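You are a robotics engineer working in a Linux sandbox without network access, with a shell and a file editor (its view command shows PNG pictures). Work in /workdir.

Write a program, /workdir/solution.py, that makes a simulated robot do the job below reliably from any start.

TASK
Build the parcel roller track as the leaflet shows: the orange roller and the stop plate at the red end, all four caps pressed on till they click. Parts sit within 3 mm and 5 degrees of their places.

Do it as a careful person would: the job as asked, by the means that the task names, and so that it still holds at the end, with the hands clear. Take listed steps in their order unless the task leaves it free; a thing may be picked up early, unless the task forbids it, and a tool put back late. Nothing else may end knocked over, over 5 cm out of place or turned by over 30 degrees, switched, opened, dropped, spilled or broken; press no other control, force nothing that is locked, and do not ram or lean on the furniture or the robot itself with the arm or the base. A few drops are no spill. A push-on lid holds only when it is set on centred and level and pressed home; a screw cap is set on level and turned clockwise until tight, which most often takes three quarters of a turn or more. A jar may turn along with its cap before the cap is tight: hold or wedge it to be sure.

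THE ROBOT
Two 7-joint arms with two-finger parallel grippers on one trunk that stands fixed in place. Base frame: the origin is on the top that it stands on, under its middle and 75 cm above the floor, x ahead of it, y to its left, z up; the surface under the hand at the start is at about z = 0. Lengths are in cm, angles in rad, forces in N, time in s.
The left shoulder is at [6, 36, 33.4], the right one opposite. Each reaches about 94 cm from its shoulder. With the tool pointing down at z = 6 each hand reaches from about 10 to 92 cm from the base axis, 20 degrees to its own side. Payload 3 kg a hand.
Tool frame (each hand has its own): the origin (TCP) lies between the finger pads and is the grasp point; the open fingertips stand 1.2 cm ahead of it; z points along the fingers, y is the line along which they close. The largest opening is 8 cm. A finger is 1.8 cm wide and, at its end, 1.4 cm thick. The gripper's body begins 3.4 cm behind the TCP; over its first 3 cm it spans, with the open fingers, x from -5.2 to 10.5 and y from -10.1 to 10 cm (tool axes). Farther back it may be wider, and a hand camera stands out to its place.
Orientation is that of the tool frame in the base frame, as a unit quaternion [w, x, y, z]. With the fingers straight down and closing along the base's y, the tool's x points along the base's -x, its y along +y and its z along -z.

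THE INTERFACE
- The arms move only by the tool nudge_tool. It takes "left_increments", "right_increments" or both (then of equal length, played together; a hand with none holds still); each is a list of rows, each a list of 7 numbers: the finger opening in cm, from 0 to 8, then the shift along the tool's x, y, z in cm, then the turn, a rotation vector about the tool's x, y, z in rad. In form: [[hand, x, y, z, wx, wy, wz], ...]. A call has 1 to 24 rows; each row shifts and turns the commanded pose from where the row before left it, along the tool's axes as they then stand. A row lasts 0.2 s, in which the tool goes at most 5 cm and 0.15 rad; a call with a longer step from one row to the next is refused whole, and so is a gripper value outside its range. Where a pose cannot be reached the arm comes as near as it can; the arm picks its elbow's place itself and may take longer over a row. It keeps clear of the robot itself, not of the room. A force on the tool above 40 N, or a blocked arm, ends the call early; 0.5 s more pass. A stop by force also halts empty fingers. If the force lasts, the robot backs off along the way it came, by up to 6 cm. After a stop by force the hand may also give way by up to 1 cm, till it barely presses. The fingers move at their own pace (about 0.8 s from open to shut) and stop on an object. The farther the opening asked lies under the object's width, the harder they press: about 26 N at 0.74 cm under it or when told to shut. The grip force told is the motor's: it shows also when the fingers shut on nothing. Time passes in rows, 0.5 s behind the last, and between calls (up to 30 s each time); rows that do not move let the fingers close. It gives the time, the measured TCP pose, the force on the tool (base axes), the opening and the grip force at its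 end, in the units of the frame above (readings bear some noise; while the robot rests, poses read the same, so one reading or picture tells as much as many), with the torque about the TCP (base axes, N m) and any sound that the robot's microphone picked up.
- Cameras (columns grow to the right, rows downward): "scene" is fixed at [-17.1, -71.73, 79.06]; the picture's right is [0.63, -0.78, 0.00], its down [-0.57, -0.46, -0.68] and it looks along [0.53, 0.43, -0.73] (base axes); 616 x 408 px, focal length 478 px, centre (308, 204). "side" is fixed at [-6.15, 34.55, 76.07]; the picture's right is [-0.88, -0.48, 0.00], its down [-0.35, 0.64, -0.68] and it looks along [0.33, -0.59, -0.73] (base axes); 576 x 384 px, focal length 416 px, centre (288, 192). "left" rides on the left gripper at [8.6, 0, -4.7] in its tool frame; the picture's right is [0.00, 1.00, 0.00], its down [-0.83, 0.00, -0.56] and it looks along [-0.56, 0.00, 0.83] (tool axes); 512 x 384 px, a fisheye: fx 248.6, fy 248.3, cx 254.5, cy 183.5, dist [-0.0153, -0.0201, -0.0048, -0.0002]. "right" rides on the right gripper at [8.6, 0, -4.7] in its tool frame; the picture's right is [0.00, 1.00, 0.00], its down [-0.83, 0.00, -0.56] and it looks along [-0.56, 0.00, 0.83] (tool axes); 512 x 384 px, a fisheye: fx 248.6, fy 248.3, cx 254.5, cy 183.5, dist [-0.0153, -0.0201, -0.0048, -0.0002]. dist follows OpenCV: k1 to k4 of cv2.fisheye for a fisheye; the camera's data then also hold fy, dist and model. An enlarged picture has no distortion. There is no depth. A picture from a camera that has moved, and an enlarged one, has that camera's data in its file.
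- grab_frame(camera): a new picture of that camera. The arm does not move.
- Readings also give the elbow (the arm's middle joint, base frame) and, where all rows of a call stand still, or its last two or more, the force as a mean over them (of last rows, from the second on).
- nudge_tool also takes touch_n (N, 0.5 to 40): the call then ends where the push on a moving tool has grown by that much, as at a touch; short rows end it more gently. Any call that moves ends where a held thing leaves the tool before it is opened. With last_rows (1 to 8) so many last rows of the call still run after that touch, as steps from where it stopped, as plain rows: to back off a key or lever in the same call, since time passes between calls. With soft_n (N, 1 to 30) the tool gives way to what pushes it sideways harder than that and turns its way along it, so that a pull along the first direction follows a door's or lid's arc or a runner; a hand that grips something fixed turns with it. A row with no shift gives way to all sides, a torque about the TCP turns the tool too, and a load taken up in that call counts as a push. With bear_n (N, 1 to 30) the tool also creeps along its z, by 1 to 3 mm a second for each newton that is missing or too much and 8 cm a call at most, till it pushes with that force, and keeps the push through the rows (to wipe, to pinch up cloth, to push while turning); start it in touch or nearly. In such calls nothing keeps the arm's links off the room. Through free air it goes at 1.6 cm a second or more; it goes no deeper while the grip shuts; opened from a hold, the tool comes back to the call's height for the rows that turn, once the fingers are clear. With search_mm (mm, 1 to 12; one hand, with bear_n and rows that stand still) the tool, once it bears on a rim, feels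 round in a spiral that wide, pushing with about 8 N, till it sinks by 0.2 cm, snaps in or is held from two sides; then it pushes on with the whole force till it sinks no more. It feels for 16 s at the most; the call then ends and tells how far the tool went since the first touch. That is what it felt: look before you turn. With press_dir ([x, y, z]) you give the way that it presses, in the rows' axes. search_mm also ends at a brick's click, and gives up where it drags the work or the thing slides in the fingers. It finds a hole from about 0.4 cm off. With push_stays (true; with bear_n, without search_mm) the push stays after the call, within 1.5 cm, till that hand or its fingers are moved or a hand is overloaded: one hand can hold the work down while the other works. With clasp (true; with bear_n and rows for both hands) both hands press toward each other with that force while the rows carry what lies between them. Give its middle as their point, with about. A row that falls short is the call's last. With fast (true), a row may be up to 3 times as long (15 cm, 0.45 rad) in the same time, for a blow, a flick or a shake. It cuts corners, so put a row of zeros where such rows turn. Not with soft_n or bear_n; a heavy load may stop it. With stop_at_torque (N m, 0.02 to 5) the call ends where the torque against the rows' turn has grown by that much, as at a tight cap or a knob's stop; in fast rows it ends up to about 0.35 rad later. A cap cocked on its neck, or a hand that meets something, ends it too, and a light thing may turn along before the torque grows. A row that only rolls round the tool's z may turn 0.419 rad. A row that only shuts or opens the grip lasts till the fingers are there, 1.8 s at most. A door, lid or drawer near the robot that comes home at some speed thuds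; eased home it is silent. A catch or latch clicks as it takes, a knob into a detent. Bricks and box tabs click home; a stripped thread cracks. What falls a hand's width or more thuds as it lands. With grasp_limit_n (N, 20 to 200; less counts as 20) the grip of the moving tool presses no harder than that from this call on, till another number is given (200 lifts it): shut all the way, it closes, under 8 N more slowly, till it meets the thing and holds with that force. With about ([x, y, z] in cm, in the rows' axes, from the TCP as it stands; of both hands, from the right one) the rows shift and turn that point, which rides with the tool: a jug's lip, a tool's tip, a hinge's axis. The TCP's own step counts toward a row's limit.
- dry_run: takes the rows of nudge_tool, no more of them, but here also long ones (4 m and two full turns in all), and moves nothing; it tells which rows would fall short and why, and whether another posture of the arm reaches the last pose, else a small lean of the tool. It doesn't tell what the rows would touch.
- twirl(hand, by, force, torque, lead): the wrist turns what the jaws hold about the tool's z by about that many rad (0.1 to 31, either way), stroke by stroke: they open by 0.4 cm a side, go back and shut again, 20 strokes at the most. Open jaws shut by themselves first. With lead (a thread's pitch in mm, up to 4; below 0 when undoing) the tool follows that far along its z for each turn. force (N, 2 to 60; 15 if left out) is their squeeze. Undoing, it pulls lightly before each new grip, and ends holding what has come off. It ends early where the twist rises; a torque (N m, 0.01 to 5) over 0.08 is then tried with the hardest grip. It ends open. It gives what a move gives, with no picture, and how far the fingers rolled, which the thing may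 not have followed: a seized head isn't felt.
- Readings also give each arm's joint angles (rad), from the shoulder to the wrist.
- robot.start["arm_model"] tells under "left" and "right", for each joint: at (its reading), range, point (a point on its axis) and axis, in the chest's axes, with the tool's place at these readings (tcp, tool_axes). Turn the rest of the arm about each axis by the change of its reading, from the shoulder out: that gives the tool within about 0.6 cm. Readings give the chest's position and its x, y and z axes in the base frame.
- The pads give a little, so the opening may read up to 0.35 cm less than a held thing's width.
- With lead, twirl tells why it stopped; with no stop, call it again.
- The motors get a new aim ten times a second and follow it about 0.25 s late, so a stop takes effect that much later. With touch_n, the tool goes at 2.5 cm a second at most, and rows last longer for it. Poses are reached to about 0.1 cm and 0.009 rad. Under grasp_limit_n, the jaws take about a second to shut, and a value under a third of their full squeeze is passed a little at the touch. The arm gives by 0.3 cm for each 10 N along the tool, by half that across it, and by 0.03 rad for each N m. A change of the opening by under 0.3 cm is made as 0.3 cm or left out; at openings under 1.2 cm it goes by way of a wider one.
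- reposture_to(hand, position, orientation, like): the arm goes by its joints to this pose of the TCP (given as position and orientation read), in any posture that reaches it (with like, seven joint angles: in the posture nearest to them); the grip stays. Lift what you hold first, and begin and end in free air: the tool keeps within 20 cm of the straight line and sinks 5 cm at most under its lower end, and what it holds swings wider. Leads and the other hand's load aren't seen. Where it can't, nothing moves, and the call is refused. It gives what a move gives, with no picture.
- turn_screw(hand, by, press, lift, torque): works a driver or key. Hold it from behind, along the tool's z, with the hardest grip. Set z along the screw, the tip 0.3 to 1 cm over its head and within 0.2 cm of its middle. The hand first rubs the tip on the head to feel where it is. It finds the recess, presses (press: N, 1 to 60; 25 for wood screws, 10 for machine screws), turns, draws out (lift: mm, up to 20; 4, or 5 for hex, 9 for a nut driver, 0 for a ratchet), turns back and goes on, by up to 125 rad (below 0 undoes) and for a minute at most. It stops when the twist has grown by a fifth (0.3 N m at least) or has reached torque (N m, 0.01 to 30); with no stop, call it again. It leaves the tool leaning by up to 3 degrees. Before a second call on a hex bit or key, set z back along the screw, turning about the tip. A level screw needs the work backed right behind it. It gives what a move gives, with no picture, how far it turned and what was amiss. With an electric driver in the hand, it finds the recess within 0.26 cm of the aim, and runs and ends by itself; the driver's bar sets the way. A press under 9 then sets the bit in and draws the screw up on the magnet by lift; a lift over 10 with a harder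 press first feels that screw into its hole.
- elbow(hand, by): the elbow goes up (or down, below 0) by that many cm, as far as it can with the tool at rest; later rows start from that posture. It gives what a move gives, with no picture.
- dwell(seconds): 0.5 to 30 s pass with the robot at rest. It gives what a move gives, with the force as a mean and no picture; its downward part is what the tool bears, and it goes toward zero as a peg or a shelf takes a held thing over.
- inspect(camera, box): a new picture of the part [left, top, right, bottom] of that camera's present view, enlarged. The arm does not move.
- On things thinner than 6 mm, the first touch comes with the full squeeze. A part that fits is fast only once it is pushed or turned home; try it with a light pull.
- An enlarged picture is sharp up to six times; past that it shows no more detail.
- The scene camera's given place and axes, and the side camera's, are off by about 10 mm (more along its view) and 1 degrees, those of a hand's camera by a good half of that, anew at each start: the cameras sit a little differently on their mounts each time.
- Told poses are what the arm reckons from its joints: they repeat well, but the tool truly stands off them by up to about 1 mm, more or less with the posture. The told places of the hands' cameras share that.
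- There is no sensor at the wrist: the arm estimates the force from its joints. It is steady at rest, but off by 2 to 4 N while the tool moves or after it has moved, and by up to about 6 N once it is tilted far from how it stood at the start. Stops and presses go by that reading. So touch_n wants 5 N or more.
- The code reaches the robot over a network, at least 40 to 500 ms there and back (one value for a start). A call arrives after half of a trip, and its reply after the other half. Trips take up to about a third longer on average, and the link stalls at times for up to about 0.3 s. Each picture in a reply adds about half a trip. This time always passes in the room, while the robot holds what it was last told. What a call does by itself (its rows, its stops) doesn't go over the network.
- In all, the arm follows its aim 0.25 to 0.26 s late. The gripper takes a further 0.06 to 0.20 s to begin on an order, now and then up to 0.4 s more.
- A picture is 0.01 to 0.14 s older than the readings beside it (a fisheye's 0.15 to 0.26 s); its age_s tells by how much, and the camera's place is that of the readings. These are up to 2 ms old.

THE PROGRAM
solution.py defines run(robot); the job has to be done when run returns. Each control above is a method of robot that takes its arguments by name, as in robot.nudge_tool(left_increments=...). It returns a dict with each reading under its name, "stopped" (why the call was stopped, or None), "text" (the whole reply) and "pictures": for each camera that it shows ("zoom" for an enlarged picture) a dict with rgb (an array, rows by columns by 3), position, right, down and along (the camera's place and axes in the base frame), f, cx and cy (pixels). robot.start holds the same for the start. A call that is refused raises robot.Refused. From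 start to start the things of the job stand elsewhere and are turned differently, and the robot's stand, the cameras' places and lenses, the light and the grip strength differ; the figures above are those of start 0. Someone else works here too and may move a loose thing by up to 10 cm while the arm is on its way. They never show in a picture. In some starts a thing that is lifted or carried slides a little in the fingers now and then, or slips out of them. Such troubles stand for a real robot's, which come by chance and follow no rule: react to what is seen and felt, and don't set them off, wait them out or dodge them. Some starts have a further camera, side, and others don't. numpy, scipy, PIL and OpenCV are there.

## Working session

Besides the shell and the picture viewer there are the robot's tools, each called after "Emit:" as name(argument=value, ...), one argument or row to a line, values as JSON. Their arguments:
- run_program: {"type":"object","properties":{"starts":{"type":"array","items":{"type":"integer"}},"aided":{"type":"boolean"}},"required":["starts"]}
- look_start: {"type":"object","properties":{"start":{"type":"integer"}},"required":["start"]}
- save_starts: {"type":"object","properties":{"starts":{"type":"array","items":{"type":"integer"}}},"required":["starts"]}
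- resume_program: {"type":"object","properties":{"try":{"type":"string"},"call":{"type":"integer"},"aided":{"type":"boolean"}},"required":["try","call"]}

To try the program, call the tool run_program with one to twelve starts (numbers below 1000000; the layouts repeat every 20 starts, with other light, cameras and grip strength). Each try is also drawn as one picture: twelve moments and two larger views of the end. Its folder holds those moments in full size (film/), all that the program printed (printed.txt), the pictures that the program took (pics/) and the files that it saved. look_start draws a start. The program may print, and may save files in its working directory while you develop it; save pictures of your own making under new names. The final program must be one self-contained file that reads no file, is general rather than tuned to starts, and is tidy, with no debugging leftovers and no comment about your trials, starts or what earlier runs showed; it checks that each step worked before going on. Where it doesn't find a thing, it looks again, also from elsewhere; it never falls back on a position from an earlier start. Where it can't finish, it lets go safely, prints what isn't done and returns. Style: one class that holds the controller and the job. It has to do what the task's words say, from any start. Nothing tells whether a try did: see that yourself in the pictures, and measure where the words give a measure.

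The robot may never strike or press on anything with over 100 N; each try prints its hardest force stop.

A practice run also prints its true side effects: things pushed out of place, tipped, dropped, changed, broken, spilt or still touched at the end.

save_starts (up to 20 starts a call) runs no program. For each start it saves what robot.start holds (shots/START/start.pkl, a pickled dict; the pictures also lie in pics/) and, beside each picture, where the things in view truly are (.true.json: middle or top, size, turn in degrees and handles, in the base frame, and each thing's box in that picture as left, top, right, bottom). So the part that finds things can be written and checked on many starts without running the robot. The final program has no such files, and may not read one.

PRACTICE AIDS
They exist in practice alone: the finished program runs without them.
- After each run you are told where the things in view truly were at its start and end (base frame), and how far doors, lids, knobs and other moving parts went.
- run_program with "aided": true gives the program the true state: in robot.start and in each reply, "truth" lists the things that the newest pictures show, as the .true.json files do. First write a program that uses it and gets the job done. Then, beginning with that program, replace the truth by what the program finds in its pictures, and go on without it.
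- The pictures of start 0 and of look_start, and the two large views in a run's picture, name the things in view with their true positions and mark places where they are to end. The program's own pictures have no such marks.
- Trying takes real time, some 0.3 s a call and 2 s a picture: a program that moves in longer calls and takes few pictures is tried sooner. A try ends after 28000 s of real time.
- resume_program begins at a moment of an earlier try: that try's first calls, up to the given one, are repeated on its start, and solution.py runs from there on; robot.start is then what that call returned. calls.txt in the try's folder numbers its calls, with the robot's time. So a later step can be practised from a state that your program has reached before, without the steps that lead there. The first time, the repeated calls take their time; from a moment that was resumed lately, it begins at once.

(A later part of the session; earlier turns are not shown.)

```bash
cd /workdir && cat src/d_job.py | sed -n 1,520p
```

```text
# -------------------------------------------------------------------------------- the job

WIDE = (96, 0, 416, 320)            # parts of a hand camera's view to enlarge
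AHEAD = (96, 0, 416, 160)
SURVEY_POSES = [hand_pose((36, y, 26), 0, 34) for y in (-24, 4, -52)]
OUTER_POSES = [hand_pose((x, y, 30), yaw, 34) for x, y, yaw in
               ((46, 18, 0), (26, 12, 60), (22, -12, 70), (26, -66, -45), (46, -68, 0))]
# Yaw, pitch and roll of the hand, and the camera's place measured from the bed's middle.
CALIBRATION_VIEWS = {
    "right": [(0, 34, 0, (3.4, 0, 25.6)), (0, 45, 18, (3.4, -3, 22.6)),
              (30, 20, -20, (0.4, 9, 26.6)), (95, 34, 0, (2.4, 2, 25.6)),
              (100, 58, 0, (0.4, 10, 22.6)), (70, 30, 22, (8.4, 0, 24.6))],
    "left": [(-90, 6, 0, (2, 13, 25)), (-70, 12, -20, (5, 13, 25)), (-35, 22, -22, (2, 10, 25)),
             (30, 25, -20, (-2, 6, 25)), (0, 45, -18, (4, 5, 23)), (0, 34, 0, (3, 0, 25))]}
MEETINGS = [shift(*place) @ turn("z", yaw) @ turn("x", roll)     # of a part between the hands
            for place in ((32, 0, 22), (36, 0, 28)) for yaw in (0, 30, -30, 180, 150, 210)
            for roll in range(0, 360, 15)]
WALLS = box((64, 84), (-110, 100), (0, 80)), box((-40, 84), (-110, -93), (0, 80))
FREE_AREA = (10.0, 50.0, -68.0, 22.0)       # over the board; elsewhere a low hand feels its way
BOARD_TOP = 0.6
JAW_ROOMS = 1.1, 0.5                # openings beyond a part's width when taking it
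LET_GO = 0.5                        # and the least when letting go of it
HANDOVER_ROOM = 1.8
RUN_UP = 0.6                        # between a finger and the part that it is to push
REST = np.zeros(6)                  # a step that does not move


def cheapest(options, count=None):
    return sorted(options, key=lambda option: option.cost)[:count]


def points_down(hand):
    return hand[2, 2] < -0.4 and abs(hand[2, 1]) < 0.5


def run_in(way, hand, distance):
    """Where a hand is at a distance before a grip; it comes down along the faces that it takes."""
    across = (way.part.pose @ way.twin @ way.grip.hold)[:3, 1]
    return shift(*distance * (UP - across[2] * across)) @ hand


def awkwardness(arm, hand):
    """A cost for a hand's pose at a handover, where it should reach in from its own side."""
    _, inward, upward = hand[:3, 2] * (1, arm.mirror, 1)
    return strain(arm, hand) + 6 * max(0.0, 0.6 - inward) + 6 * max(0.0, upward + 0.2)


@contextmanager
def supposing(part, pose):
    """Lets plans be made as if a part stood at another pose."""
    present, part.pose = part.pose, pose
    yield
    part.pose = present


def pushes(part):
    """Ways to push a part with the shut fingers: direction, distance, and poses to start from."""
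    base = shift(*part.pose[:2, 3], max(BOARD_TOP, lowest(part))) @ turn("z", heading(part.pose))
    sides = []
    if part.kind in LONG:
        sides = [(base @ turn("z", angle), 14.3, 0.35) for angle in (90, -90)]
    elif part.kind is RAMP and part.pose[2, 2] > 0.99:
        sides = [(base, 2.1, 1.9), (base @ turn("z", 180), 2.1, 0.4)]
    for (frame, behind, height), distance in product(sides, (3.5, 2.8, 2, 1.2)):
        tip = frame @ shift(0, behind + RUN_UP, height)
        yield -frame[:3, 1], distance, [
            tip @ turn("x", lean) @ hand_pose((0, finger, FINGER_TIP), yaw)
            for lean in (0, 10, 20) for yaw, finger in ((0, 1.4), (180, 1.4), (90, 0.9), (270, 0.9))]


def drags(cap, bed):
    """The like for a cap, which is drawn along under the finger tips."""
    top = shift(*place_of(cap.pose) + 1.35 * UP) @ turn("z", heading(bed))
    starts = [top @ hand_pose((0, 0, 0), yaw, pitch) @ shift(0.8 * (pitch > 0), aside, -FINGER_TIP)
              for yaw in range(0, 360, 90) for pitch in (0, 30, 45, 60) for aside in (0, 1.1, -1.1)]
    for angle, distance in product((0, 30, -30, 90, -90, 150, -150, 180), (5.0, 3.0)):
        yield (top @ turn("z", angle))[:3, 0], distance, starts


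class TrackBuilder:
    """Moves the robot, keeps track of where everything is, and does the leaflet's steps."""

    def __init__(self, robot):
        self.robot, self.reading = robot, robot.start
        self.arms = self.right, self.left = self.make_arm("right", 1), self.make_arm("left", -1)
        self.arm = self.right           # the one that is at work
        self.sounds, self.at_rest = [], True
        self.bed = self.leaflet = None
        self.frame = None               # the bed's pose as the working hand last saw it
        self.parts, self.stands, self.steps, self.spots = [], [], [], []
        self.snags = []                 # poses at which a hand has met something unseen
        self.last_seen = {}             # by kind, the places at which parts went missing
        self.false_leads = []           # where a missing part was looked for in vain
        self.in_doubt = False           # whether things may have moved since the last survey
        columns = [post(arm.shoulder[0] - 1, arm.shoulder[1], [(0, 7.5), (40, 7.5)], sides=12)
                   for arm in self.arms]
        self.room = [thing(make_shape([solid], spacing=3), np.eye(4)) for solid in (
            *columns, post(0, 0, [(0, 5.5), (40, 5.5)], sides=12), *WALLS)]
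        # The robot keeps its hands clear of its own arms, but not what they carry.
        bases = [post(*arm.shoulder[:2], [(0, 10.5), (40, 10.5)]) for arm in self.arms]
        self.bases = [thing(make_shape([solid], spacing=9), np.eye(4)) for solid in bases]

    def make_arm(self, side, mirror):
        start = self.robot.start
        arm = Record(
            side=side, mirror=mirror, jaws=8.0, white=None,
            shoulder=np.add(start["chest position"], start["arm_model"][side]["point"][1]),
            park=hand_pose((28, -66 * mirror, 36), -45 * mirror, 15),
            at_ease=None,               # its joint angles there
            offset=np.eye(4),           # makes the poses of both arms agree
            mount=np.eye(4),            # how the camera sits off its told place
            aside=0.0,                  # how far the fingers stand off the tool, along its y
            held=None, planned=None,    # the part in the fingers and the grip chosen for it
            grip=None)                  # the part's pose in the tool frame
        arm.fisheye = make_view(start["pictures"][side], arm, self.pose_of(arm), 8.0)
        arm.camera = inverse(self.pose_of(arm)) @ arm.fisheye.told
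        return arm

    # ---- the arms

    def pose_of(self, arm):
        pose = shift(*self.reading[arm.side + "_position"])
        quaternion = np.roll(self.reading[arm.side + "_orientation"], -1)
        pose[:3, :3] = Rotation.from_quat(quaternion).as_matrix()
        return arm.offset @ pose

    @property
    def hand(self):
        return self.pose_of(self.arm)

    @property
    def opening(self):
        return self.reading[self.arm.side + "_opening"]

    @property
    def held(self):
        return self.arm.held

    def other(self, arm):
        return self.left if arm is self.right else self.right

    def take_reading(self, reply):
        self.reading = reply
        for line in reply["text"].splitlines():
            if line.startswith("heard"):
                self.sounds += re.findall("snap|click|pop", line)
        for arm in self.arms:
            if arm.held is not None:
                arm.held.pose = self.pose_of(arm) @ arm.grip

    def nudge(self, steps, **options):
        """Plays the steps; tells whether all of them ran."""
        self.at_rest = False
        for first in range(0, len(steps), 24):
            self.take_reading(self.robot.nudge_tool(**rows(self.arm, steps[first:first + 24]), **options))
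            if "left the tool" in (self.reading["stopped"] or ""):
                raise RuntimeError("the part slipped in the fingers")
            if self.reading["stopped"] or "out of reach" in self.reading["text"]:
                return False
        return True

    def move(self, *legs, **options):
        """Goes along straight legs, each a pose and a pace in cm per row, and comes to rest."""
        poses = [self.hand]
        for goal, pace in legs:
            poses += way_between(poses[-1], goal, pace)
        return self.nudge(steps_along(poses) + [REST], **options)

    def set_jaws(self, opening, **options):
        self.arm.jaws = min(8.0, max(0.0, opening))
        self.nudge([REST], **options)

    def in_reach(self, poses, other_poses=()):
        """Whether the working hand can go through its poses, and then the other through its own."""
        steps = steps_along([self.hand, *poses])
        trial = rows(self.arm, steps + [REST] * len(other_poses))
        if len(other_poses):
            other = self.other(self.arm)
            trial.update(rows(other, [REST] * len(steps) + steps_along([self.pose_of(other), *other_poses])))
        try:
            return "every row is in reach" in self.robot.dry_run(**trial)["text"]
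        except self.robot.Refused:
            return False

    def obstacles(self, without=None, floor=BOARD_TOP):
        level = floor - BOARD_TOP - BED_THICKNESS
        ground = [thing(GROUND, self.bed.pose @ shift(z=level))] if self.bed is not None else []
        return self.visible_things(without) + ground + self.room

    def routes(self, arm, start, goal, load=None, grip=None, avoid=()):
        """Ways from one pose to another over the top of the track, the best first."""
        def carried(hand):
            return [thing(load.shape, hand @ grip)] if load is not None else []

        def movers(hand):
            return whole_hand(hand, arm.jaws if load is None else 2.0) + carried(hand)

        def aloft(hand):
            return raised(hand, max(0.0, BOARD_TOP + 8.8 - min(map(lowest, movers(hand)))))

        obstacles = self.obstacles(load) + list(avoid)
        first, last = aloft(start), aloft(goal)
        found = []
        for out, up in ((0, 0), (4, 0), (8, 0), (-5, 0), (0, 6), (5, 6), (-5, 8)):
            way = [first]
            for share in (0.25, 0.5, 0.75):
                point = place_of(first) * (1 - share) + place_of(last) * share + (out, 0, up)
                angles = hand_angles(arm, first) * (1 - share) + hand_angles(arm, last) * share
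                way.append(aloft(hand_pose(point, *angles)))
            way.append(last)
            checks = [hand for a, b in zip(way, way[1:]) for hand in way_between(a, b, 4.0)][:-1]
            cost = 0.15 * (abs(out) + up) + max(strain(arm, hand) for hand in checks)
            if found and cost > min(known for known, _ in found) + 1:
                continue
            cost += max(crowding(movers(hand), obstacles, 1.2, 0.3) for hand in checks)
            cost += 2 * max(crowding(carried(hand), self.bases, 2.5, -1.0) for hand in checks)
            if cost < BLOCKED:
                found.append((cost, way + [goal]))
        return [way for _, way in sorted(found, key=lambda pair: pair[0])]

    def clears(self, hand, margin=0.08):
        """Whether the working hand and its load would keep a margin to everything at a pose."""
        movers = whole_hand(hand, self.arm.jaws)
        if self.held is not None:
            movers.append(thing(self.held.shape, hand @ self.arm.grip))
        return crowding(movers, self.obstacles(self.held), 2.0, margin) < BLOCKED

    def free_for(self, pose):
        """Whether the working hand can go straight to a pose nearby, with room and at ease."""
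        return (strain(self.arm, pose) < 2.5 + strain(self.arm, self.hand) / 2
                and all(self.clears(hand) for hand in way_between(self.hand, pose, 3.5))
                and self.in_reach([pose]))

    def unfold(self):
        """Takes the hand away from the shoulder and brings the elbow up."""
        for away in ((9, 0, 5), (5, 0, 5), (0, 0, 8), (8, 0, 2), (4, 4, 1), (4, -4, 1)):
            if self.free_for(shift(*away) @ self.hand):
                self.move((shift(*away) @ self.hand, 2.0), touch_n=20)
                break
        self.take_reading(self.robot.elbow(hand=self.arm.side, by=30))

    def raise_elbow(self):
        """An elbow swings aside where the arm folds tightly; this brings it back up."""
        if abs(self.reading[self.arm.side + "_joint angles"][2]) > 1.1:
            self.unfold()

    def unwind(self):
        """Takes an empty hand aside by its joints, which frees a wrist that is at its limits."""
        arm = self.arm
        if arm.held is not None:
            return
        self.move((raised(self.hand, max(0.0, 24 - self.hand[2, 3])), 2.0), touch_n=15)
        self.move((shift(y=-14 * arm.mirror) @ self.hand, 2.0), touch_n=15)
        if self.hand[2, 3] > 20:
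            quaternion = np.roll(Rotation.from_matrix(arm.park[:3, :3]).as_quat(), 1)
            with suppress(self.robot.Refused):
                self.take_reading(self.robot.reposture_to(
                    hand=arm.side, position=place_of(arm.park).tolist(),
                    orientation=quaternion.tolist(), like=arm.at_ease))

    def travel(self, goal):
        """Goes to a pose in free air; slowly and by touch where that may not be free."""
        arm, other = self.arm, self.other(self.arm)
        avoid = whole_hand(self.pose_of(other), self.reading[other.side + "_opening"])
        for remedy in (None, self.unfold, self.unfold, self.unwind):
            if remedy is not None:
                remedy()
            for way in self.routes(arm, self.hand, goal, arm.held, arm.grip, avoid)[:3]:
                if self.in_reach(way):
                    pace = 4.0 if arm.held is None else 3.0
                    legs = [(way[0], 2.0)] + [(pose, pace) for pose in way[1:-1]] + [(goal, 2.0)]
                    unsure = (goal[2, 3] < 25 and beyond(FREE_AREA, [place_of(goal)])[0] > 0) \
                        or any(gap(pose, snag)[0] < 8 for pose, snag in product(way, self.snags))
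                    if not self.move(*legs, **({"touch_n": 18} if unsure else {})):
                        self.snags.append(self.hand)
                        raise RuntimeError("the arm was stopped on its way")
                    return
        raise RuntimeError("there is no free way")

    def has_way_to(self, goal):
        return self.clears(goal) and any(map(self.in_reach, self.routes(self.arm, self.hand, goal)[:2]))

    def park(self):
        if gap(self.hand, self.arm.park)[0] > 1:
            self.travel(self.arm.park)
        self.raise_elbow()

    def use(self, arm):
        """Puts an arm to work, once the other has gone aside."""
        self.arm = self.other(arm)
        self.park()
        self.arm = arm

    # ---- the eyes

    def look(self, window=None):
        if not self.at_rest:
            self.take_reading(self.robot.dwell(seconds=0.5))
            self.at_rest = True
        side = self.arm.side
        if window is None:
            picture = self.robot.grab_frame(camera=side)["pictures"][side]
        else:
            picture = self.robot.inspect(camera=side, box=list(window))["pictures"]["zoom"]
        view = make_view(picture, self.arm, self.hand, self.opening)
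        self.arm.white = view.white
        return view

    def close_up(self, points):
        """An enlarged picture of the given points."""
        fisheye, camera = self.arm.fisheye, self.hand @ self.arm.camera @ self.arm.mount
        pixels = project(fisheye, points, camera)
        local = apply(inverse(camera), points)
        above = max(0.0, (-local[:, 1] / local[:, 2]).max() - 0.8)      # over the upper border
        low, high = pixels.min(axis=0) - 14, pixels.max(axis=0) + 14
        middle, half = (low + high) / 2, np.maximum((high - low) / 2, 42)
        half[0] = min(160, max(half[0], 170 * above))
        size = np.array(fisheye.rgb.shape[1::-1])
        low = np.clip(middle - half, 0, size - 8)
        high = np.clip(np.minimum(middle + half, high + 20), low + 8, size)
        return self.look(map(int, [*low, *high]))

    def viewpoint(self, camera, yaw, pitch=34, roll=0):
        """The pose of the hand that puts its camera at a place."""
        return hand_pose(camera, yaw, pitch, roll) @ shift(*-place_of(self.arm.camera))

    def visible_things(self, *without):
        known = [self.bed, self.leaflet, *self.stands, *self.parts]
        return [item for item in known if item is not None and not among(item, without)]

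    def find_bed(self):
        """The rough pose of the bed, with its red end."""
        for pose in SURVEY_POSES + OUTER_POSES:
            self.travel(pose)
            view = self.look()
            guesses = [place @ flip @ shift(z=BED_THICKNESS / 2) for flip in END_FOR_END
                       for place in block_places([view], BED.colour, BED.block, BOARD_TOP, [], 2)]
            fits = [fit([view], [thing(BED.shape, guess)], [], (0.8, 0.8, 0.5, 0.015, 0.015, 0.04))
                    for guess in guesses]
            fits = [found for found in fits if found.support > 0.7]
            if fits:
                rough = max(fits, key=lambda found: found.merit).pose
                return shift(*rough[:2, 3], BOARD_TOP + BED_THICKNESS) @ turn("z", heading(rough))
        raise RuntimeError("the bed was not found")

    def calibrate_on(self, bed):
        """Calibrates the working hand's camera; returns the bed's exact pose and the views."""
        arm, views = self.arm, []
        goals = [self.viewpoint(place_of(bed) + camera, *angles)
                 for *angles, camera in CALIBRATION_VIEWS[arm.side]]
        self.travel(goals[0])
        for goal in goals:
            if self.in_reach([goal]) and self.move((goal, 4.0)):
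                views.append(self.look((96, 24, 416, 344)))
        for spread in ((1, 1, 0.6, 0.015, 0.015, 0.03), (0.1, 0.1, 0.1, 0.003, 0.003, 0.003)):
            fits = [(view, fit([view], [thing(BED.shape, bed)], [], spread)) for view in views]
            fits = [(view, found.matches) for view, found in fits if found.support > 0.6]
            if len(fits) < 4:
                raise RuntimeError("a hand camera could not be calibrated")
            arm.mount, bed = calibrate(*zip(*fits), bed)
            for view in views:
                view.pose = view.told @ arm.mount
        return bed, views

    def set_up(self):
        """Finds the bed, calibrates both hands on it, and finds the parts."""
        self.move((raised(self.hand, 5), 4.0), (self.right.park, 4.0))
        self.arm = self.left
        self.move((hand_pose((42, 20, 36)), 4.0), (self.left.park, 4.0))
        for arm in self.arms:
            arm.at_ease = [float(angle) for angle in self.reading[arm.side + "_joint angles"]]
        self.use(self.right)
        bed, views = self.calibrate_on(self.find_bed())
        self.bed = thing(BED.shape, bed)
        self.steps = steps_of_leaflet(np.sign(apply(inverse(bed), self.right.shoulder)[1]))
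        views += self.look_over(SURVEY_POSES)
        self.find_leaflet(views)
        for part_kind in KINDS:
            self.find_waiting(views, part_kind)
        self.stands = [thing(part.kind.stand, part.pose) for part in self.parts if part.kind.stand]
        self.mark_out_spots()
        self.in_doubt = any(map(self.missing, KINDS))
        self.use(self.left)
        self.left.offset = shift(*(place_of(bed) - place_of(self.calibrate_on(bed)[0])))

    @property
    def board_level(self):
        return self.bed.pose[2, 3] - BED_THICKNESS

    def on_board(self, part_kind, pose):
        """The pose of a part that stands upright on the board, in its stand if it has one."""
        height = self.board_level + part_kind.lift + part_kind.block[2] / 2
        return shift(*pose[:2, 3], height) @ turn("z", heading(pose))

    def built(self):
        return [step.part for step in self.steps if step.part is not None]

    def loose(self, part_kind):
        return [part for part in self.parts if part.kind is part_kind and not among(part, self.built())]

    def missing(self, part_kind):
        return sum(step.kind is part_kind for step in self.steps) - \
            sum(part.kind is part_kind for part in self.parts)

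    def forget(self, part):
        """Has a part looked for anew before the next step."""
        self.parts = [other for other in self.parts if other is not part]
        self.last_seen.setdefault(part.kind.name, []).append(place_of(part.pose))
        self.in_doubt = True

    def has_room(self, part):
        """Whether a part can be where it seems to be; it may have the bed's pins in it."""
        solid = [thing(BARE_BED, self.bed.pose), *self.visible_things(self.bed), *self.room]
        nearest = min(lowest(part), *(clearance(part, other, 1) for other in solid))
        floats = part.kind is CAP and nearest > 0.45 and lowest(part) > BOARD_TOP + 0.45 \
            and clearance(part, self.bed, 1) > 0.45
        return beyond(SEARCH_AREA, [place_of(part.pose)])[0] == 0 and nearest > -0.45 and not floats

    def look_over(self, poses):
        views = []
        for pose in sorted(poses, key=lambda pose: pose[1, 3], reverse=self.hand[1, 3] > -24):
            self.travel(pose)
            views.append(self.look())
        return views

    def find_leaflet(self, views):
        for place in block_places(views, LEAFLET.colour, LEAFLET.block, 0.0, [self.bed], 2):
            foot = place @ turn("z", 180 * (place[:2, 1] @ place[:2, 3] < 0)) @ shift(y=-2.5)
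            found = fit(best_views(views, place_of(foot), 4), [thing(LEAFLET.shape, foot)],
                        [self.bed], (0.8, 0.8, 0.1, 0.01, 0.01, 0.04))
            if found.support > 0.7:
                self.leaflet = thing(LEAFLET_ROOM, found.pose)
                return

    def find_waiting(self, views, part_kind):
        """Adds the parts of one kind that stand upright on the board."""
        others, floor = self.visible_things(), self.board_level + part_kind.lift
        fits = []
        for place in block_places(views, part_kind.colour, part_kind.block, floor, others,
                                  self.missing(part_kind) + 2):
            near = best_views(views, place_of(place), 4)
            found = max((fit(near, [thing(part_kind.shape, place @ way)], others,
                             (0.4, 0.4, 0.04, 0.002, 0.002, 0.04))
                         for way in (END_FOR_END if part_kind is RAMP else SAME)),
                        key=lambda found: found.support)
            if found.support > 0.6:
                fits.append(found)
        for found in sorted(fits, key=lambda found: -found.support):
            part = thing(part_kind.shape, self.on_board(part_kind, found.pose), kind=part_kind, stray=False)
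            if self.missing(part_kind) and self.has_room(part):
                self.parts.append(part)

    def look_round(self, item):
        """Enlarged views of a thing from three sides, where least is in the way."""
        middle, size = place_of(item.pose), item.shape.radius
        self.use(self.left if middle[1] > 8 else self.right)
        self.arm.jaws = 8.0
        outline = apply(item.pose, item.shape.bounds.corners)
        outline += 2.0 * np.sign(outline - middle)
        points = apply(item.pose, item.shape.probes)
        others = [other for other in self.visible_things() if clearance(item, other, 0) > -0.6]
        eyes = [Record(place=place, cost=2 * hidden(place, points, others, 0.0).mean()) for place in
                np.c_[circle(7, 12) + middle[:2], np.full(12, 20 + size / 3)]]
        views = []
        self.raise_elbow()
        while eyes and len(views) < 3:
            eye, *eyes = cheapest(eyes)
            goals = (self.viewpoint(eye.place, yaw * self.arm.mirror) for yaw in (0, 40, 80, -40, 120))
            goal = next((goal for goal in goals if strain(self.arm, goal) < 2 and self.clears(goal, 1.2)
                         and self.has_way_to(goal)), None)
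            if goal is not None:
                self.travel(goal)
                views.append(self.close_up(outline))
                for other in eyes:
                    other.cost += max(0.0, 1 - np.linalg.norm(other.place - eye.place) / 12)
        return views

    def leads(self, views, part_kind, others):
        """Rough poses for a missing part, by turns near where it was last seen and anywhere."""
        places = self.last_seen.get(part_kind.name, [])[::-1][:2]
        areas = [area_round(place, int(part_kind.shape.radius) + 12) for place in places] + [SEARCH_AREA]
        for area in areas * 2:
            fresh = [lead for lead in likely_poses(views, part_kind, others, area, self.false_leads)
                     if all(gap(lead, old)[0] > 3 for old in self.false_leads)]
            yield from fresh[:1]
        if len(fresh) < 2 or len(self.false_leads) > 15:      # the rejected ones get another look
            self.false_leads.clear()

    def find_fallen(self, views, part_kind):
        """Looks for a part that may lie anywhere and in any way; tells whether it was found."""
        others = self.visible_things() + self.room
        reach = int(part_kind.shape.radius + 4)
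        for rough in self.leads(views, part_kind, others):
            self.false_leads.append(rough)      # until it proves true
            near = self.look_round(thing(part_kind.shape, rough))
            guesses = likely_poses(near, part_kind, others, area_round(place_of(rough), reach))[:12]
            if part_kind is CAP:        # its colour does not tell how it is turned
                guesses += [shift(*place_of(pose)) @ way for pose in guesses[:1] for way in TUMBLED]
            guesses += [self.bed.pose @ step.seat for step in self.open_steps()
                        if step.kind is part_kind and gap(self.bed.pose @ step.seat, rough)[0] < 3]
            for found in fit_freely(near, part_kind, guesses, others):
                part = thing(part_kind.shape, levelled(part_kind, found.pose), kind=part_kind, stray=True)
                flat = self.on_board(part_kind, part.pose)
                above = part.pose[2, 3] - flat[2, 3]
                if part_kind is RAMP and part.pose[2, 2] > 0.998 and -0.2 < above < 0.6:
                    part.pose = flat
                if found.support > 0.6 and found.merit > 20 and self.has_room(part):
                    self.false_leads.pop()
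                    self.parts.append(part)
                    return True
        return False

    def still_there(self, views, part):
        found = fit(best_views(views, place_of(part.pose), 2), [part], self.visible_things(part),
                    (0.12, 0.12, 0.1, 0.004, 0.004, 0.008))
        off = misfit(part.kind, found.pose, part.pose).max()
        if among(part, self.built()):
            return found.merit >= 0 and off < 0.7
```

```bash
cd /workdir && cat src/d_job.py | sed -n 520,900p
```

```text
            return found.merit >= 0 and off < 0.7
        return found.support > 0.7 and off < 0.8

    def find_missing(self, views):
        """Searches for the parts whose places are not known, if need be from further places."""
        for more in ([], OUTER_POSES):
            if any(map(self.missing, KINDS)):
                self.use(self.right)
                views += self.look_over([pose for pose in more if self.has_way_to(pose)])
            for part_kind in KINDS:
                while self.missing(part_kind) and self.find_fallen(views, part_kind):
                    pass

    def survey(self):
        """Looks over the board, checks every part's place, and searches for those not there.

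        The loose parts come first, as a fallen one may hide built ones. Pins hold the long parts,
        and a guide bar holds everything under it.
        """
        self.use(self.right)
        views = self.look_over(SURVEY_POSES)
        self.locate_track(best_views(views, place_of(self.bed.pose), 1), [])
        for part in self.parts:
            if not among(part, self.built()) and not self.still_there(views, part):
                self.forget(part)
        self.find_missing(views)
        covered = any(part.kind is BAR for part in self.built())
        undone = [step for step in self.steps if step.part is not None and step.kind not in LONG
                  and (step.kind is CAP or not covered) and not self.still_there(views, step.part)]
        for step in undone:
            self.forget(step.part)
            step.part = None
        if undone:
            self.find_missing(views)
        self.in_doubt = False

    def locate_track(self, views, guides):
        """Checks where the track is; returns the bed's pose as the bed and the guides show it."""
        track = [self.bed, *self.built()]
        others = self.visible_things(*track)
        still, moved = (fit(views[:1], track, others, (size, size, 0.02, 3e-4, 3e-4, size / 20))
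                        for size in (0.08, 0.6))
        if max(still.support, moved.support) < 0.5:
            raise RuntimeError("the track is not where it was")
        found = moved if moved.support > still.support + 0.05 else still
        if misfit(BED, found.pose, self.bed.pose).max() > 0.2:
            for item in track:
                item.pose = found.move @ item.pose
        body = [self.bed, *guides]
        found = fit(views, body, self.visible_things(*body), (0.07, 0.07, 0.02, 3e-4, 3e-4, 0.003))
        return found.pose if found.support > 0.5 else self.bed.pose

    def locate_held(self):
        """Measures how the held part lies in the fingers; returns the views that it took."""
        arm, part = self.arm, self.held
        views = [self.look(AHEAD if part.kind in LONG else WIDE)]
        self.check_grip(arm.planned)
        others = self.visible_things(part)
        nominal = inverse(arm.planned.hold)
        pads = self.hand @ shift(z=PAD_MIDDLE) @ turn("y", -arm.planned.pitch)
        lean = 0.08 if part.kind is RAMP else 0.001     # the pads line up with all but the ramp
        starts = [part.pose]
        if part.kind in (RAMP, CAP):
            starts.append(self.hand @ shift(y=arm.aside) @ inverse(arm.planned.take))
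        spreads = np.outer((0.5, 1, 3), (0.25, 0.06, 0.25, lean, 0.05, 0.006))
        narrow = np.array([0.1, 0.04, 0.1, lean / 5, 0.02, 0.004])
        if part.kind is PLATE:              # seen edge on, it tells little about its pitch
            spreads[:, 4] = narrow[4] = 0.01
        rough = [fit(views, [thing(part.shape, start)], others, spread, pads)
                 for spread, start in product(spreads, starts)]
        found = clear_best(rough)
        if found.support < 0.6:
            raise RuntimeError("the part is not seen in the fingers")
        seen = apply(found.pose, found.matches.points)
        ahead = project(views[0], seen)[:, 1]
        ends = [ahead < ahead.min() + 60, ahead > ahead.max() - 60]
        views += [self.close_up(seen[end]) for end in ([slice(None)] if part.kind is CAP else ends)]
        rivals = rough if part.kind in (PLATE, CAP) else []     # only a close-up tells these apart
        fine = clear_best([fit(views, [thing(part.shape, start.pose)], others, narrow, pads)
                           for start in [found, *rivals]])
        change = step_of(inverse(self.hand @ nominal) @ (fine if fine.support > 0.55 else found).pose)
        change[3:] *= part.kind.turns_that_show
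        arm.grip = nominal @ motion(change)
        part.pose = self.hand @ arm.grip
        if part.kind in LONG and max(found.lengthwise, fine.lengthwise) < 0.25:
            raise RuntimeError("the part is held at the wrong place along its length")
        return views

    def fingers_at(self, hand):
        """Where the fingers truly are: they are centred on what they hold."""
        return hand @ shift(y=apply(self.arm.grip @ self.arm.planned.hold, (0, 0, PAD_MIDDLE))[1])

    # ---- choosing an arm and a grip

    def ways_to_take(self, arm, parts, grip):
        ways = []
        for part in parts:
            obstacles = self.obstacles(floor=0.0 if lowest(part) < BOARD_TOP / 2 else BOARD_TOP)
            for twin in part.kind.twins:
                hand = part.pose @ twin @ grip.take
                if not points_down(hand):
                    continue
                cost = grip.cost + strain(arm, hand) + 3 * abs(hand[2, 1])
                cost += 4 * sum(np.less(gap(hand, snag), (1.5, 0.5)).all() for snag in self.snags)
                for room in JAW_ROOMS if strain(arm, hand) < 8 else ():
                    crowded = crowding(whole_hand(hand, grip.span + room), obstacles)
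                    if crowded < BLOCKED:
                        ways.append(Record(cost=cost + crowded, arm=arm, grip=grip, hand=hand,
                                           part=part, twin=twin, opening=grip.span + room))
                        break
                    cost += 1
        return cheapest(ways, 3)

    def ways_to_put(self, arm, parts, goals, grip):
        part_kind, ways = parts[0].kind, []
        obstacles = self.obstacles(parts[0] if len(parts) == 1 else None)
        for goal, twin in product(goals, part_kind.twins):
            hand = goal @ twin @ grip.hold
            if not points_down(hand):
                continue
            cost = strain(arm, hand) + strain(arm, raised(hand, part_kind.entry)) + 3 * abs(hand[2, 1])
            heights = {0, part_kind.drop * self.on_track(goal)}
            for height in sorted(heights) if cost < 12 else ():
                crowded = crowding(whole_hand(raised(hand, height), grip.width + LET_GO), obstacles)
                if crowded < BLOCKED:
                    ways.append(Record(cost=cost + crowded, arm=arm, grip=grip,
                                       hand=raised(hand, height), pose=goal @ twin))
                    break
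                cost += 2
        return cheapest(ways, 4)

    def plans(self, parts, goals, grips):
        """Ways to take one of the parts and put it at one of the goals, the best first."""
        found = []
        for arm, grip in product(self.arms, grips):
            takes = self.ways_to_take(arm, parts, grip)
            for take, put in product(takes, self.ways_to_put(arm, parts, goals, grip) if takes else ()):
                cost = take.cost + put.cost + 0.3 * gap(take.hand, put.hand)[1] + (arm is not self.arm)
                found.append(Record(cost=cost, take=take, put=put, meeting=None))
        return cheapest(found)

    def way_through(self, part, take, above, goal, grip):
        """The poses through which the working hand takes a part and carries it to a goal."""
        there = self.routes(self.arm, self.hand, above)
        on = self.routes(self.arm, take, goal, part, inverse(grip.hold))
        return [*there[0], take, *on[0]] if there and on else None

    def workable_plan(self, parts, goals, grips):
        """The best plan for which an arm has a free way."""
        refused = []
        for plan in self.plans(parts, goals, grips):
            take, put = plan.take, plan.put
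            if len(refused) > 16:
                break
            if any(way.arm is other.arm and np.less(gap(way.hand, other.hand), (0.4, 0.04)).all()
                   for way in (take, put) for other in refused):
                continue
            self.use(take.arm)
            over = raised(put.hand, take.part.kind.entry + 1.3)
            way = self.way_through(take.part, take.hand, run_in(take, take.hand, 6), over, take.grip)
            if way and self.in_reach([*way, put.hand]):
                return plan
            refused.append(put if way and self.in_reach(way[:7]) else take)
        return None

    def mark_out_spots(self):
        """Notes the stretch of board that the long parts lie on as room for setting parts down."""
        places = np.array([place_of(part.pose) for part in self.parts if part.kind in LONG])
        if len(places):
            x, low, high = np.median(places[:, 0]), places[:, 1].min(), places[:, 1].max()
            ys = sorted(np.arange(low, high + 1, 1.3), key=lambda y: abs(y - low - 5))
            self.spots = [shift(x + ahead, y, self.board_level) for ahead in (0, 4, -4) for y in ys]

    def spots_for(self, part, tilts=(0,)):
        """Lists of poses, one for each free spot, in which a part may be set down."""
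        others = self.visible_things(part)
        angles = (0, 180) if part.kind in LONG else (0, 180, 90, 270)
        ways = [turn("z", angle) @ turn("y", tilt)
                for angle in angles[::2 - (part.kind is RAMP)] for tilt in tilts]
        for spot in self.spots:
            poses = [raised(spot @ way, 0.4 * (way[2, 2] < 1) - lowest(thing(part.shape, way)))
                     for way in ways]
            poses = [pose for pose in poses
                     if crowding([thing(part.shape, pose)], others, 2.2, 2.0) < BLOCKED]
            if poses:
                yield poses

    def leads_on(self, part, pose, goal):
        """Whether a part could go straight to its goal if it stood at the given pose."""
        with supposing(part, pose):
            return bool(self.plans([part], [goal], part.kind.grips))

    def usable_grips(self, part, grips):
        """Those of the grips with which a hand can take a part as it lies, the best first."""
        takes = cheapest(way for arm, grip in product(self.arms, grips)
                         for way in self.ways_to_take(arm, [part], grip))
        return list({id(way.grip): way.grip for way in takes}.values())

    def plan_regrip(self, part, goal):
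        """A plan that sets a part down where it can be taken as its seat needs it."""
        grips = self.usable_grips(part, part.kind.grips + part.kind.spare_grips)
        for poses in islice(self.spots_for(part), 8 if grips else 0):
            if self.plans([part], poses, grips):
                poses = [pose for pose in poses if self.leads_on(part, pose, goal)]
                plan = self.workable_plan([part], poses, grips)
                if plan is not None:
                    return plan
        return None

    def plan_righting(self, cap):
        """A plan that turns a cap as far upright as the hand can, to let it tip further on a free spot."""
        deep, shallow = (ball_grips(cap.pose, self.bed.pose, heights) for heights in ((0.5, 0.7), (0.9, 1.1)))
        for grips in (CAP.grips + CAP.spare_grips, deep, shallow):
            grips = self.usable_grips(cap, grips)[:16]
            for tilt in (0, 20, 34, 90, 112, 150) if grips else ():
                for poses in islice(self.spots_for(cap, {tilt, -tilt}), 2):
                    plan = self.workable_plan([cap], poses, grips)
                    if plan is not None:
                        return plan
        return None

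    def handovers(self, giver, part, goals):
        """Ways for one hand to take a part and for the other to take it over."""
        taker, pairs, plans = self.other(giver), [], []
        takes = [way for grip in part.kind.spare_grips for way in self.ways_to_take(giver, [part], grip)]
        puts = [way for grip in part.kind.grips if takes and np.allclose(grip.take, grip.hold)
                for way in self.ways_to_put(taker, [part], goals, grip)]
        for take, put, twin in product(cheapest(takes, 10), cheapest(puts, 14), part.kind.twins[:2]):
            giving, taking = take.grip.hold, twin @ put.grip.hold
            cost = take.cost + put.cost + put.grip.cost + max(crowding(
                whole_hand(giving @ shift(z=-first), take.grip.width + HANDOVER_ROOM),
                whole_hand(taking @ shift(z=-second), put.grip.width + HANDOVER_ROOM), 1.5, 0.6)
                for first, second in ((0, 0), (3, 0), (0, 3)))
            if cost < BLOCKED:
                pairs.append(Record(cost=cost, take=take, put=put, taking=taking))
        for pair in cheapest(pairs, 24):
            plans += cheapest((Record(take=pair.take, put=pair.put, taking=pair.taking, meeting=pose,
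                                      cost=pair.cost + awkwardness(giver, pose @ pair.take.grip.hold)
                                      + awkwardness(taker, pose @ pair.taking)) for pose in MEETINGS), 3)
        return cheapest(plans, 30)

    def plan_handover(self, part, goals):
        """The best handover for which both arms have a free way."""
        for plan in cheapest(plan for giver in self.arms for plan in self.handovers(giver, part, goals)):
            take, put, taking = plan.take, plan.put, plan.meeting @ plan.taking
            self.use(take.arm)
            self.use(put.arm)
            second = self.way_through(part, taking, taking @ shift(z=-6),
                                      raised(put.hand, part.kind.entry + 1.3), put.grip)
            if not second or not self.in_reach([*second, put.hand]):
                continue
            self.use(take.arm)
            first = self.way_through(part, take.hand, run_in(take, take.hand, 6),
                                     plan.meeting @ take.grip.hold, take.grip)
            if first and self.in_reach(first, second[:7]):
                return plan
        return None

    def plan_for(self, parts, goal):
        """A plan that brings one of the parts to its goal, or at least nearer to it."""
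        plan = self.workable_plan(parts, [goal], parts[0].kind.grips)
        for part in parts:
            if part.kind is CAP:
                plan = plan or self.plan_righting(part)
            elif part.kind is not PLATE:        # the plate does not stand by itself
                plan = plan or self.plan_regrip(part, goal)
        for part in parts:
            for goals in [[goal], *islice(self.spots_for(part), 2)]:
                if plan is None and part.stray and part.kind is not CAP:
                    plan = self.plan_handover(part, goals)
        return plan

    def on_track(self, pose):
        return depth_in(BED.shape.bounds, apply(inverse(self.bed.pose), [place_of(pose)]))[0] < 1

    # ---- handling a part

    def holds(self, grip):
        return grip.width - 0.45 < self.opening < grip.span + 0.3

    def check_grip(self, grip):
        if not self.holds(grip):
            raise RuntimeError("the part is not between the fingers")

    def close_on(self, part, grip):
        self.set_jaws(0, grasp_limit_n=grip.squeeze)
        self.check_grip(grip)
        arm = self.arm
        arm.held, arm.planned, arm.grip = part, grip, shift(y=arm.aside) @ inverse(grip.hold)

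    def pick(self, way):
        """Takes a part after a last look at it; tells whether it still lay as planned for."""
        part = way.part
        self.arm.jaws = way.opening
        self.travel(run_in(way, way.hand, 6))
        view = self.look(AHEAD if part.kind in LONG else WIDE)
        found = fit_along([view], part, self.visible_things(part), (0.3, 0.3, 0.04, 0.003, 0.003, 0.02))
        if found.support < 0.6 or (part.kind in LONG and found.lengthwise < 0.52):
            raise RuntimeError("the part is no longer where it was")
        change = step_of(inverse(part.pose) @ found.pose)
        change[3:] *= part.kind.turns_that_show
        part.pose = part.pose @ motion(change)
        if np.linalg.norm(change[:3]) > 0.6:
            return False
        take = part.pose @ way.twin @ way.grip.take @ shift(y=-self.arm.aside)
        self.move((run_in(way, take, 3.5), 1.5), touch_n=15)
        self.move((run_in(way, take, 1), 0.5), (take, 0.3), touch_n=8)
        if gap(self.hand, take)[0] > 0.35:
            self.snags.append(way.hand)
            raise RuntimeError("the hand met something on its way down")
        part.origin = part.pose
        self.false_leads.clear()
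        self.close_on(part, way.grip)
        if not self.move((raised(self.hand, 2.5), 0.6), touch_n=17):
            raise RuntimeError("the part could not be lifted")
        return True

    def hand_over(self, plan):
        """Passes the held part to the other hand."""
        giver, taker, part = self.arm, plan.put.arm, self.held
        self.move((raised(self.hand, 4), 1.0))
        with suppress(RuntimeError):
            self.locate_held()
        self.travel(plan.meeting @ plan.take.grip.hold)
        self.check_grip(giver.planned)
        goal = part.pose @ plan.taking
        self.arm, taker.jaws = taker, plan.put.grip.width + HANDOVER_ROOM
        self.travel(goal @ shift(z=-6))
        try:
            if not self.move((goal, 0.6), touch_n=12):
                raise RuntimeError("the other hand met the part too early")
            self.close_on(part, plan.put.grip)
            giver.held, self.arm = None, giver
        finally:                        # the hand that does not keep the part backs off
            self.set_jaws(self.opening + HANDOVER_ROOM)
            self.move((self.hand @ shift(z=-6), 1.0))
        self.use(taker)

    def hand_for(self, seat, height):
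        """The pose of the hand that holds the part at a height over its seat."""
        return self.frame @ shift(z=height) @ seat @ inverse(self.arm.grip)

    def ends_over(self, seat):
        """How high the two ends of the held part are over their places."""
        ends = np.outer((-1, 1), (self.held.kind.block[0] / 2, 0, 0))
        return apply(inverse(self.frame) @ self.held.pose, ends)[:, 2] - apply(seat, ends)[:, 2]

    def height_over(self, seat):
        return self.ends_over(seat).mean()

    def release_height(self, seat, most):
        """How far over its seat the held part must stay for the fingers to keep clear."""
        obstacles, opening = self.obstacles(self.held), self.arm.planned.width + LET_GO - 0.1
        for height in np.arange(0, most + 0.05, 0.1):
            fingers = self.fingers_at(self.hand_for(seat, height))
            if crowding(whole_hand(fingers, opening), obstacles) < BLOCKED:
                return height
        raise RuntimeError("the part lies badly in the fingers")

    def align(self, seat, height):
        """Brings the held part exactly over its seat."""
        for _ in range(5):
            if not self.move((self.hand_for(seat, height), 0.6), touch_n=15):
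                raise RuntimeError("the part could not be brought over its seat")
            off = misfit(self.held.kind, self.held.pose, self.frame @ shift(z=height) @ seat)
            if max(off[:2]) < 0.07 and off[2] < 0.2:
                return

    def lower(self, seat, *legs, touch=8):
        """Lowers the held part toward its seat; each leg is a height over it and a pace."""
        return self.move(*[(self.hand_for(seat, height), pace) for height, pace in legs], touch_n=touch)

    def thread(self, seat):
        """Slides the aligned rail or bar down its pins; tells whether both pins went in."""
        entry = self.held.kind.entry
        self.lower(seat, (entry - 0.85, 0.15), touch=12)
        self.locate_held()
        if self.ends_over(seat).max() > entry - 0.5:
            return False
        seat = shift(y=0.06 * np.sign(seat[1, 3])) @ seat       # leaves more room between the rows
        for touch in (9, 12, 15):
```

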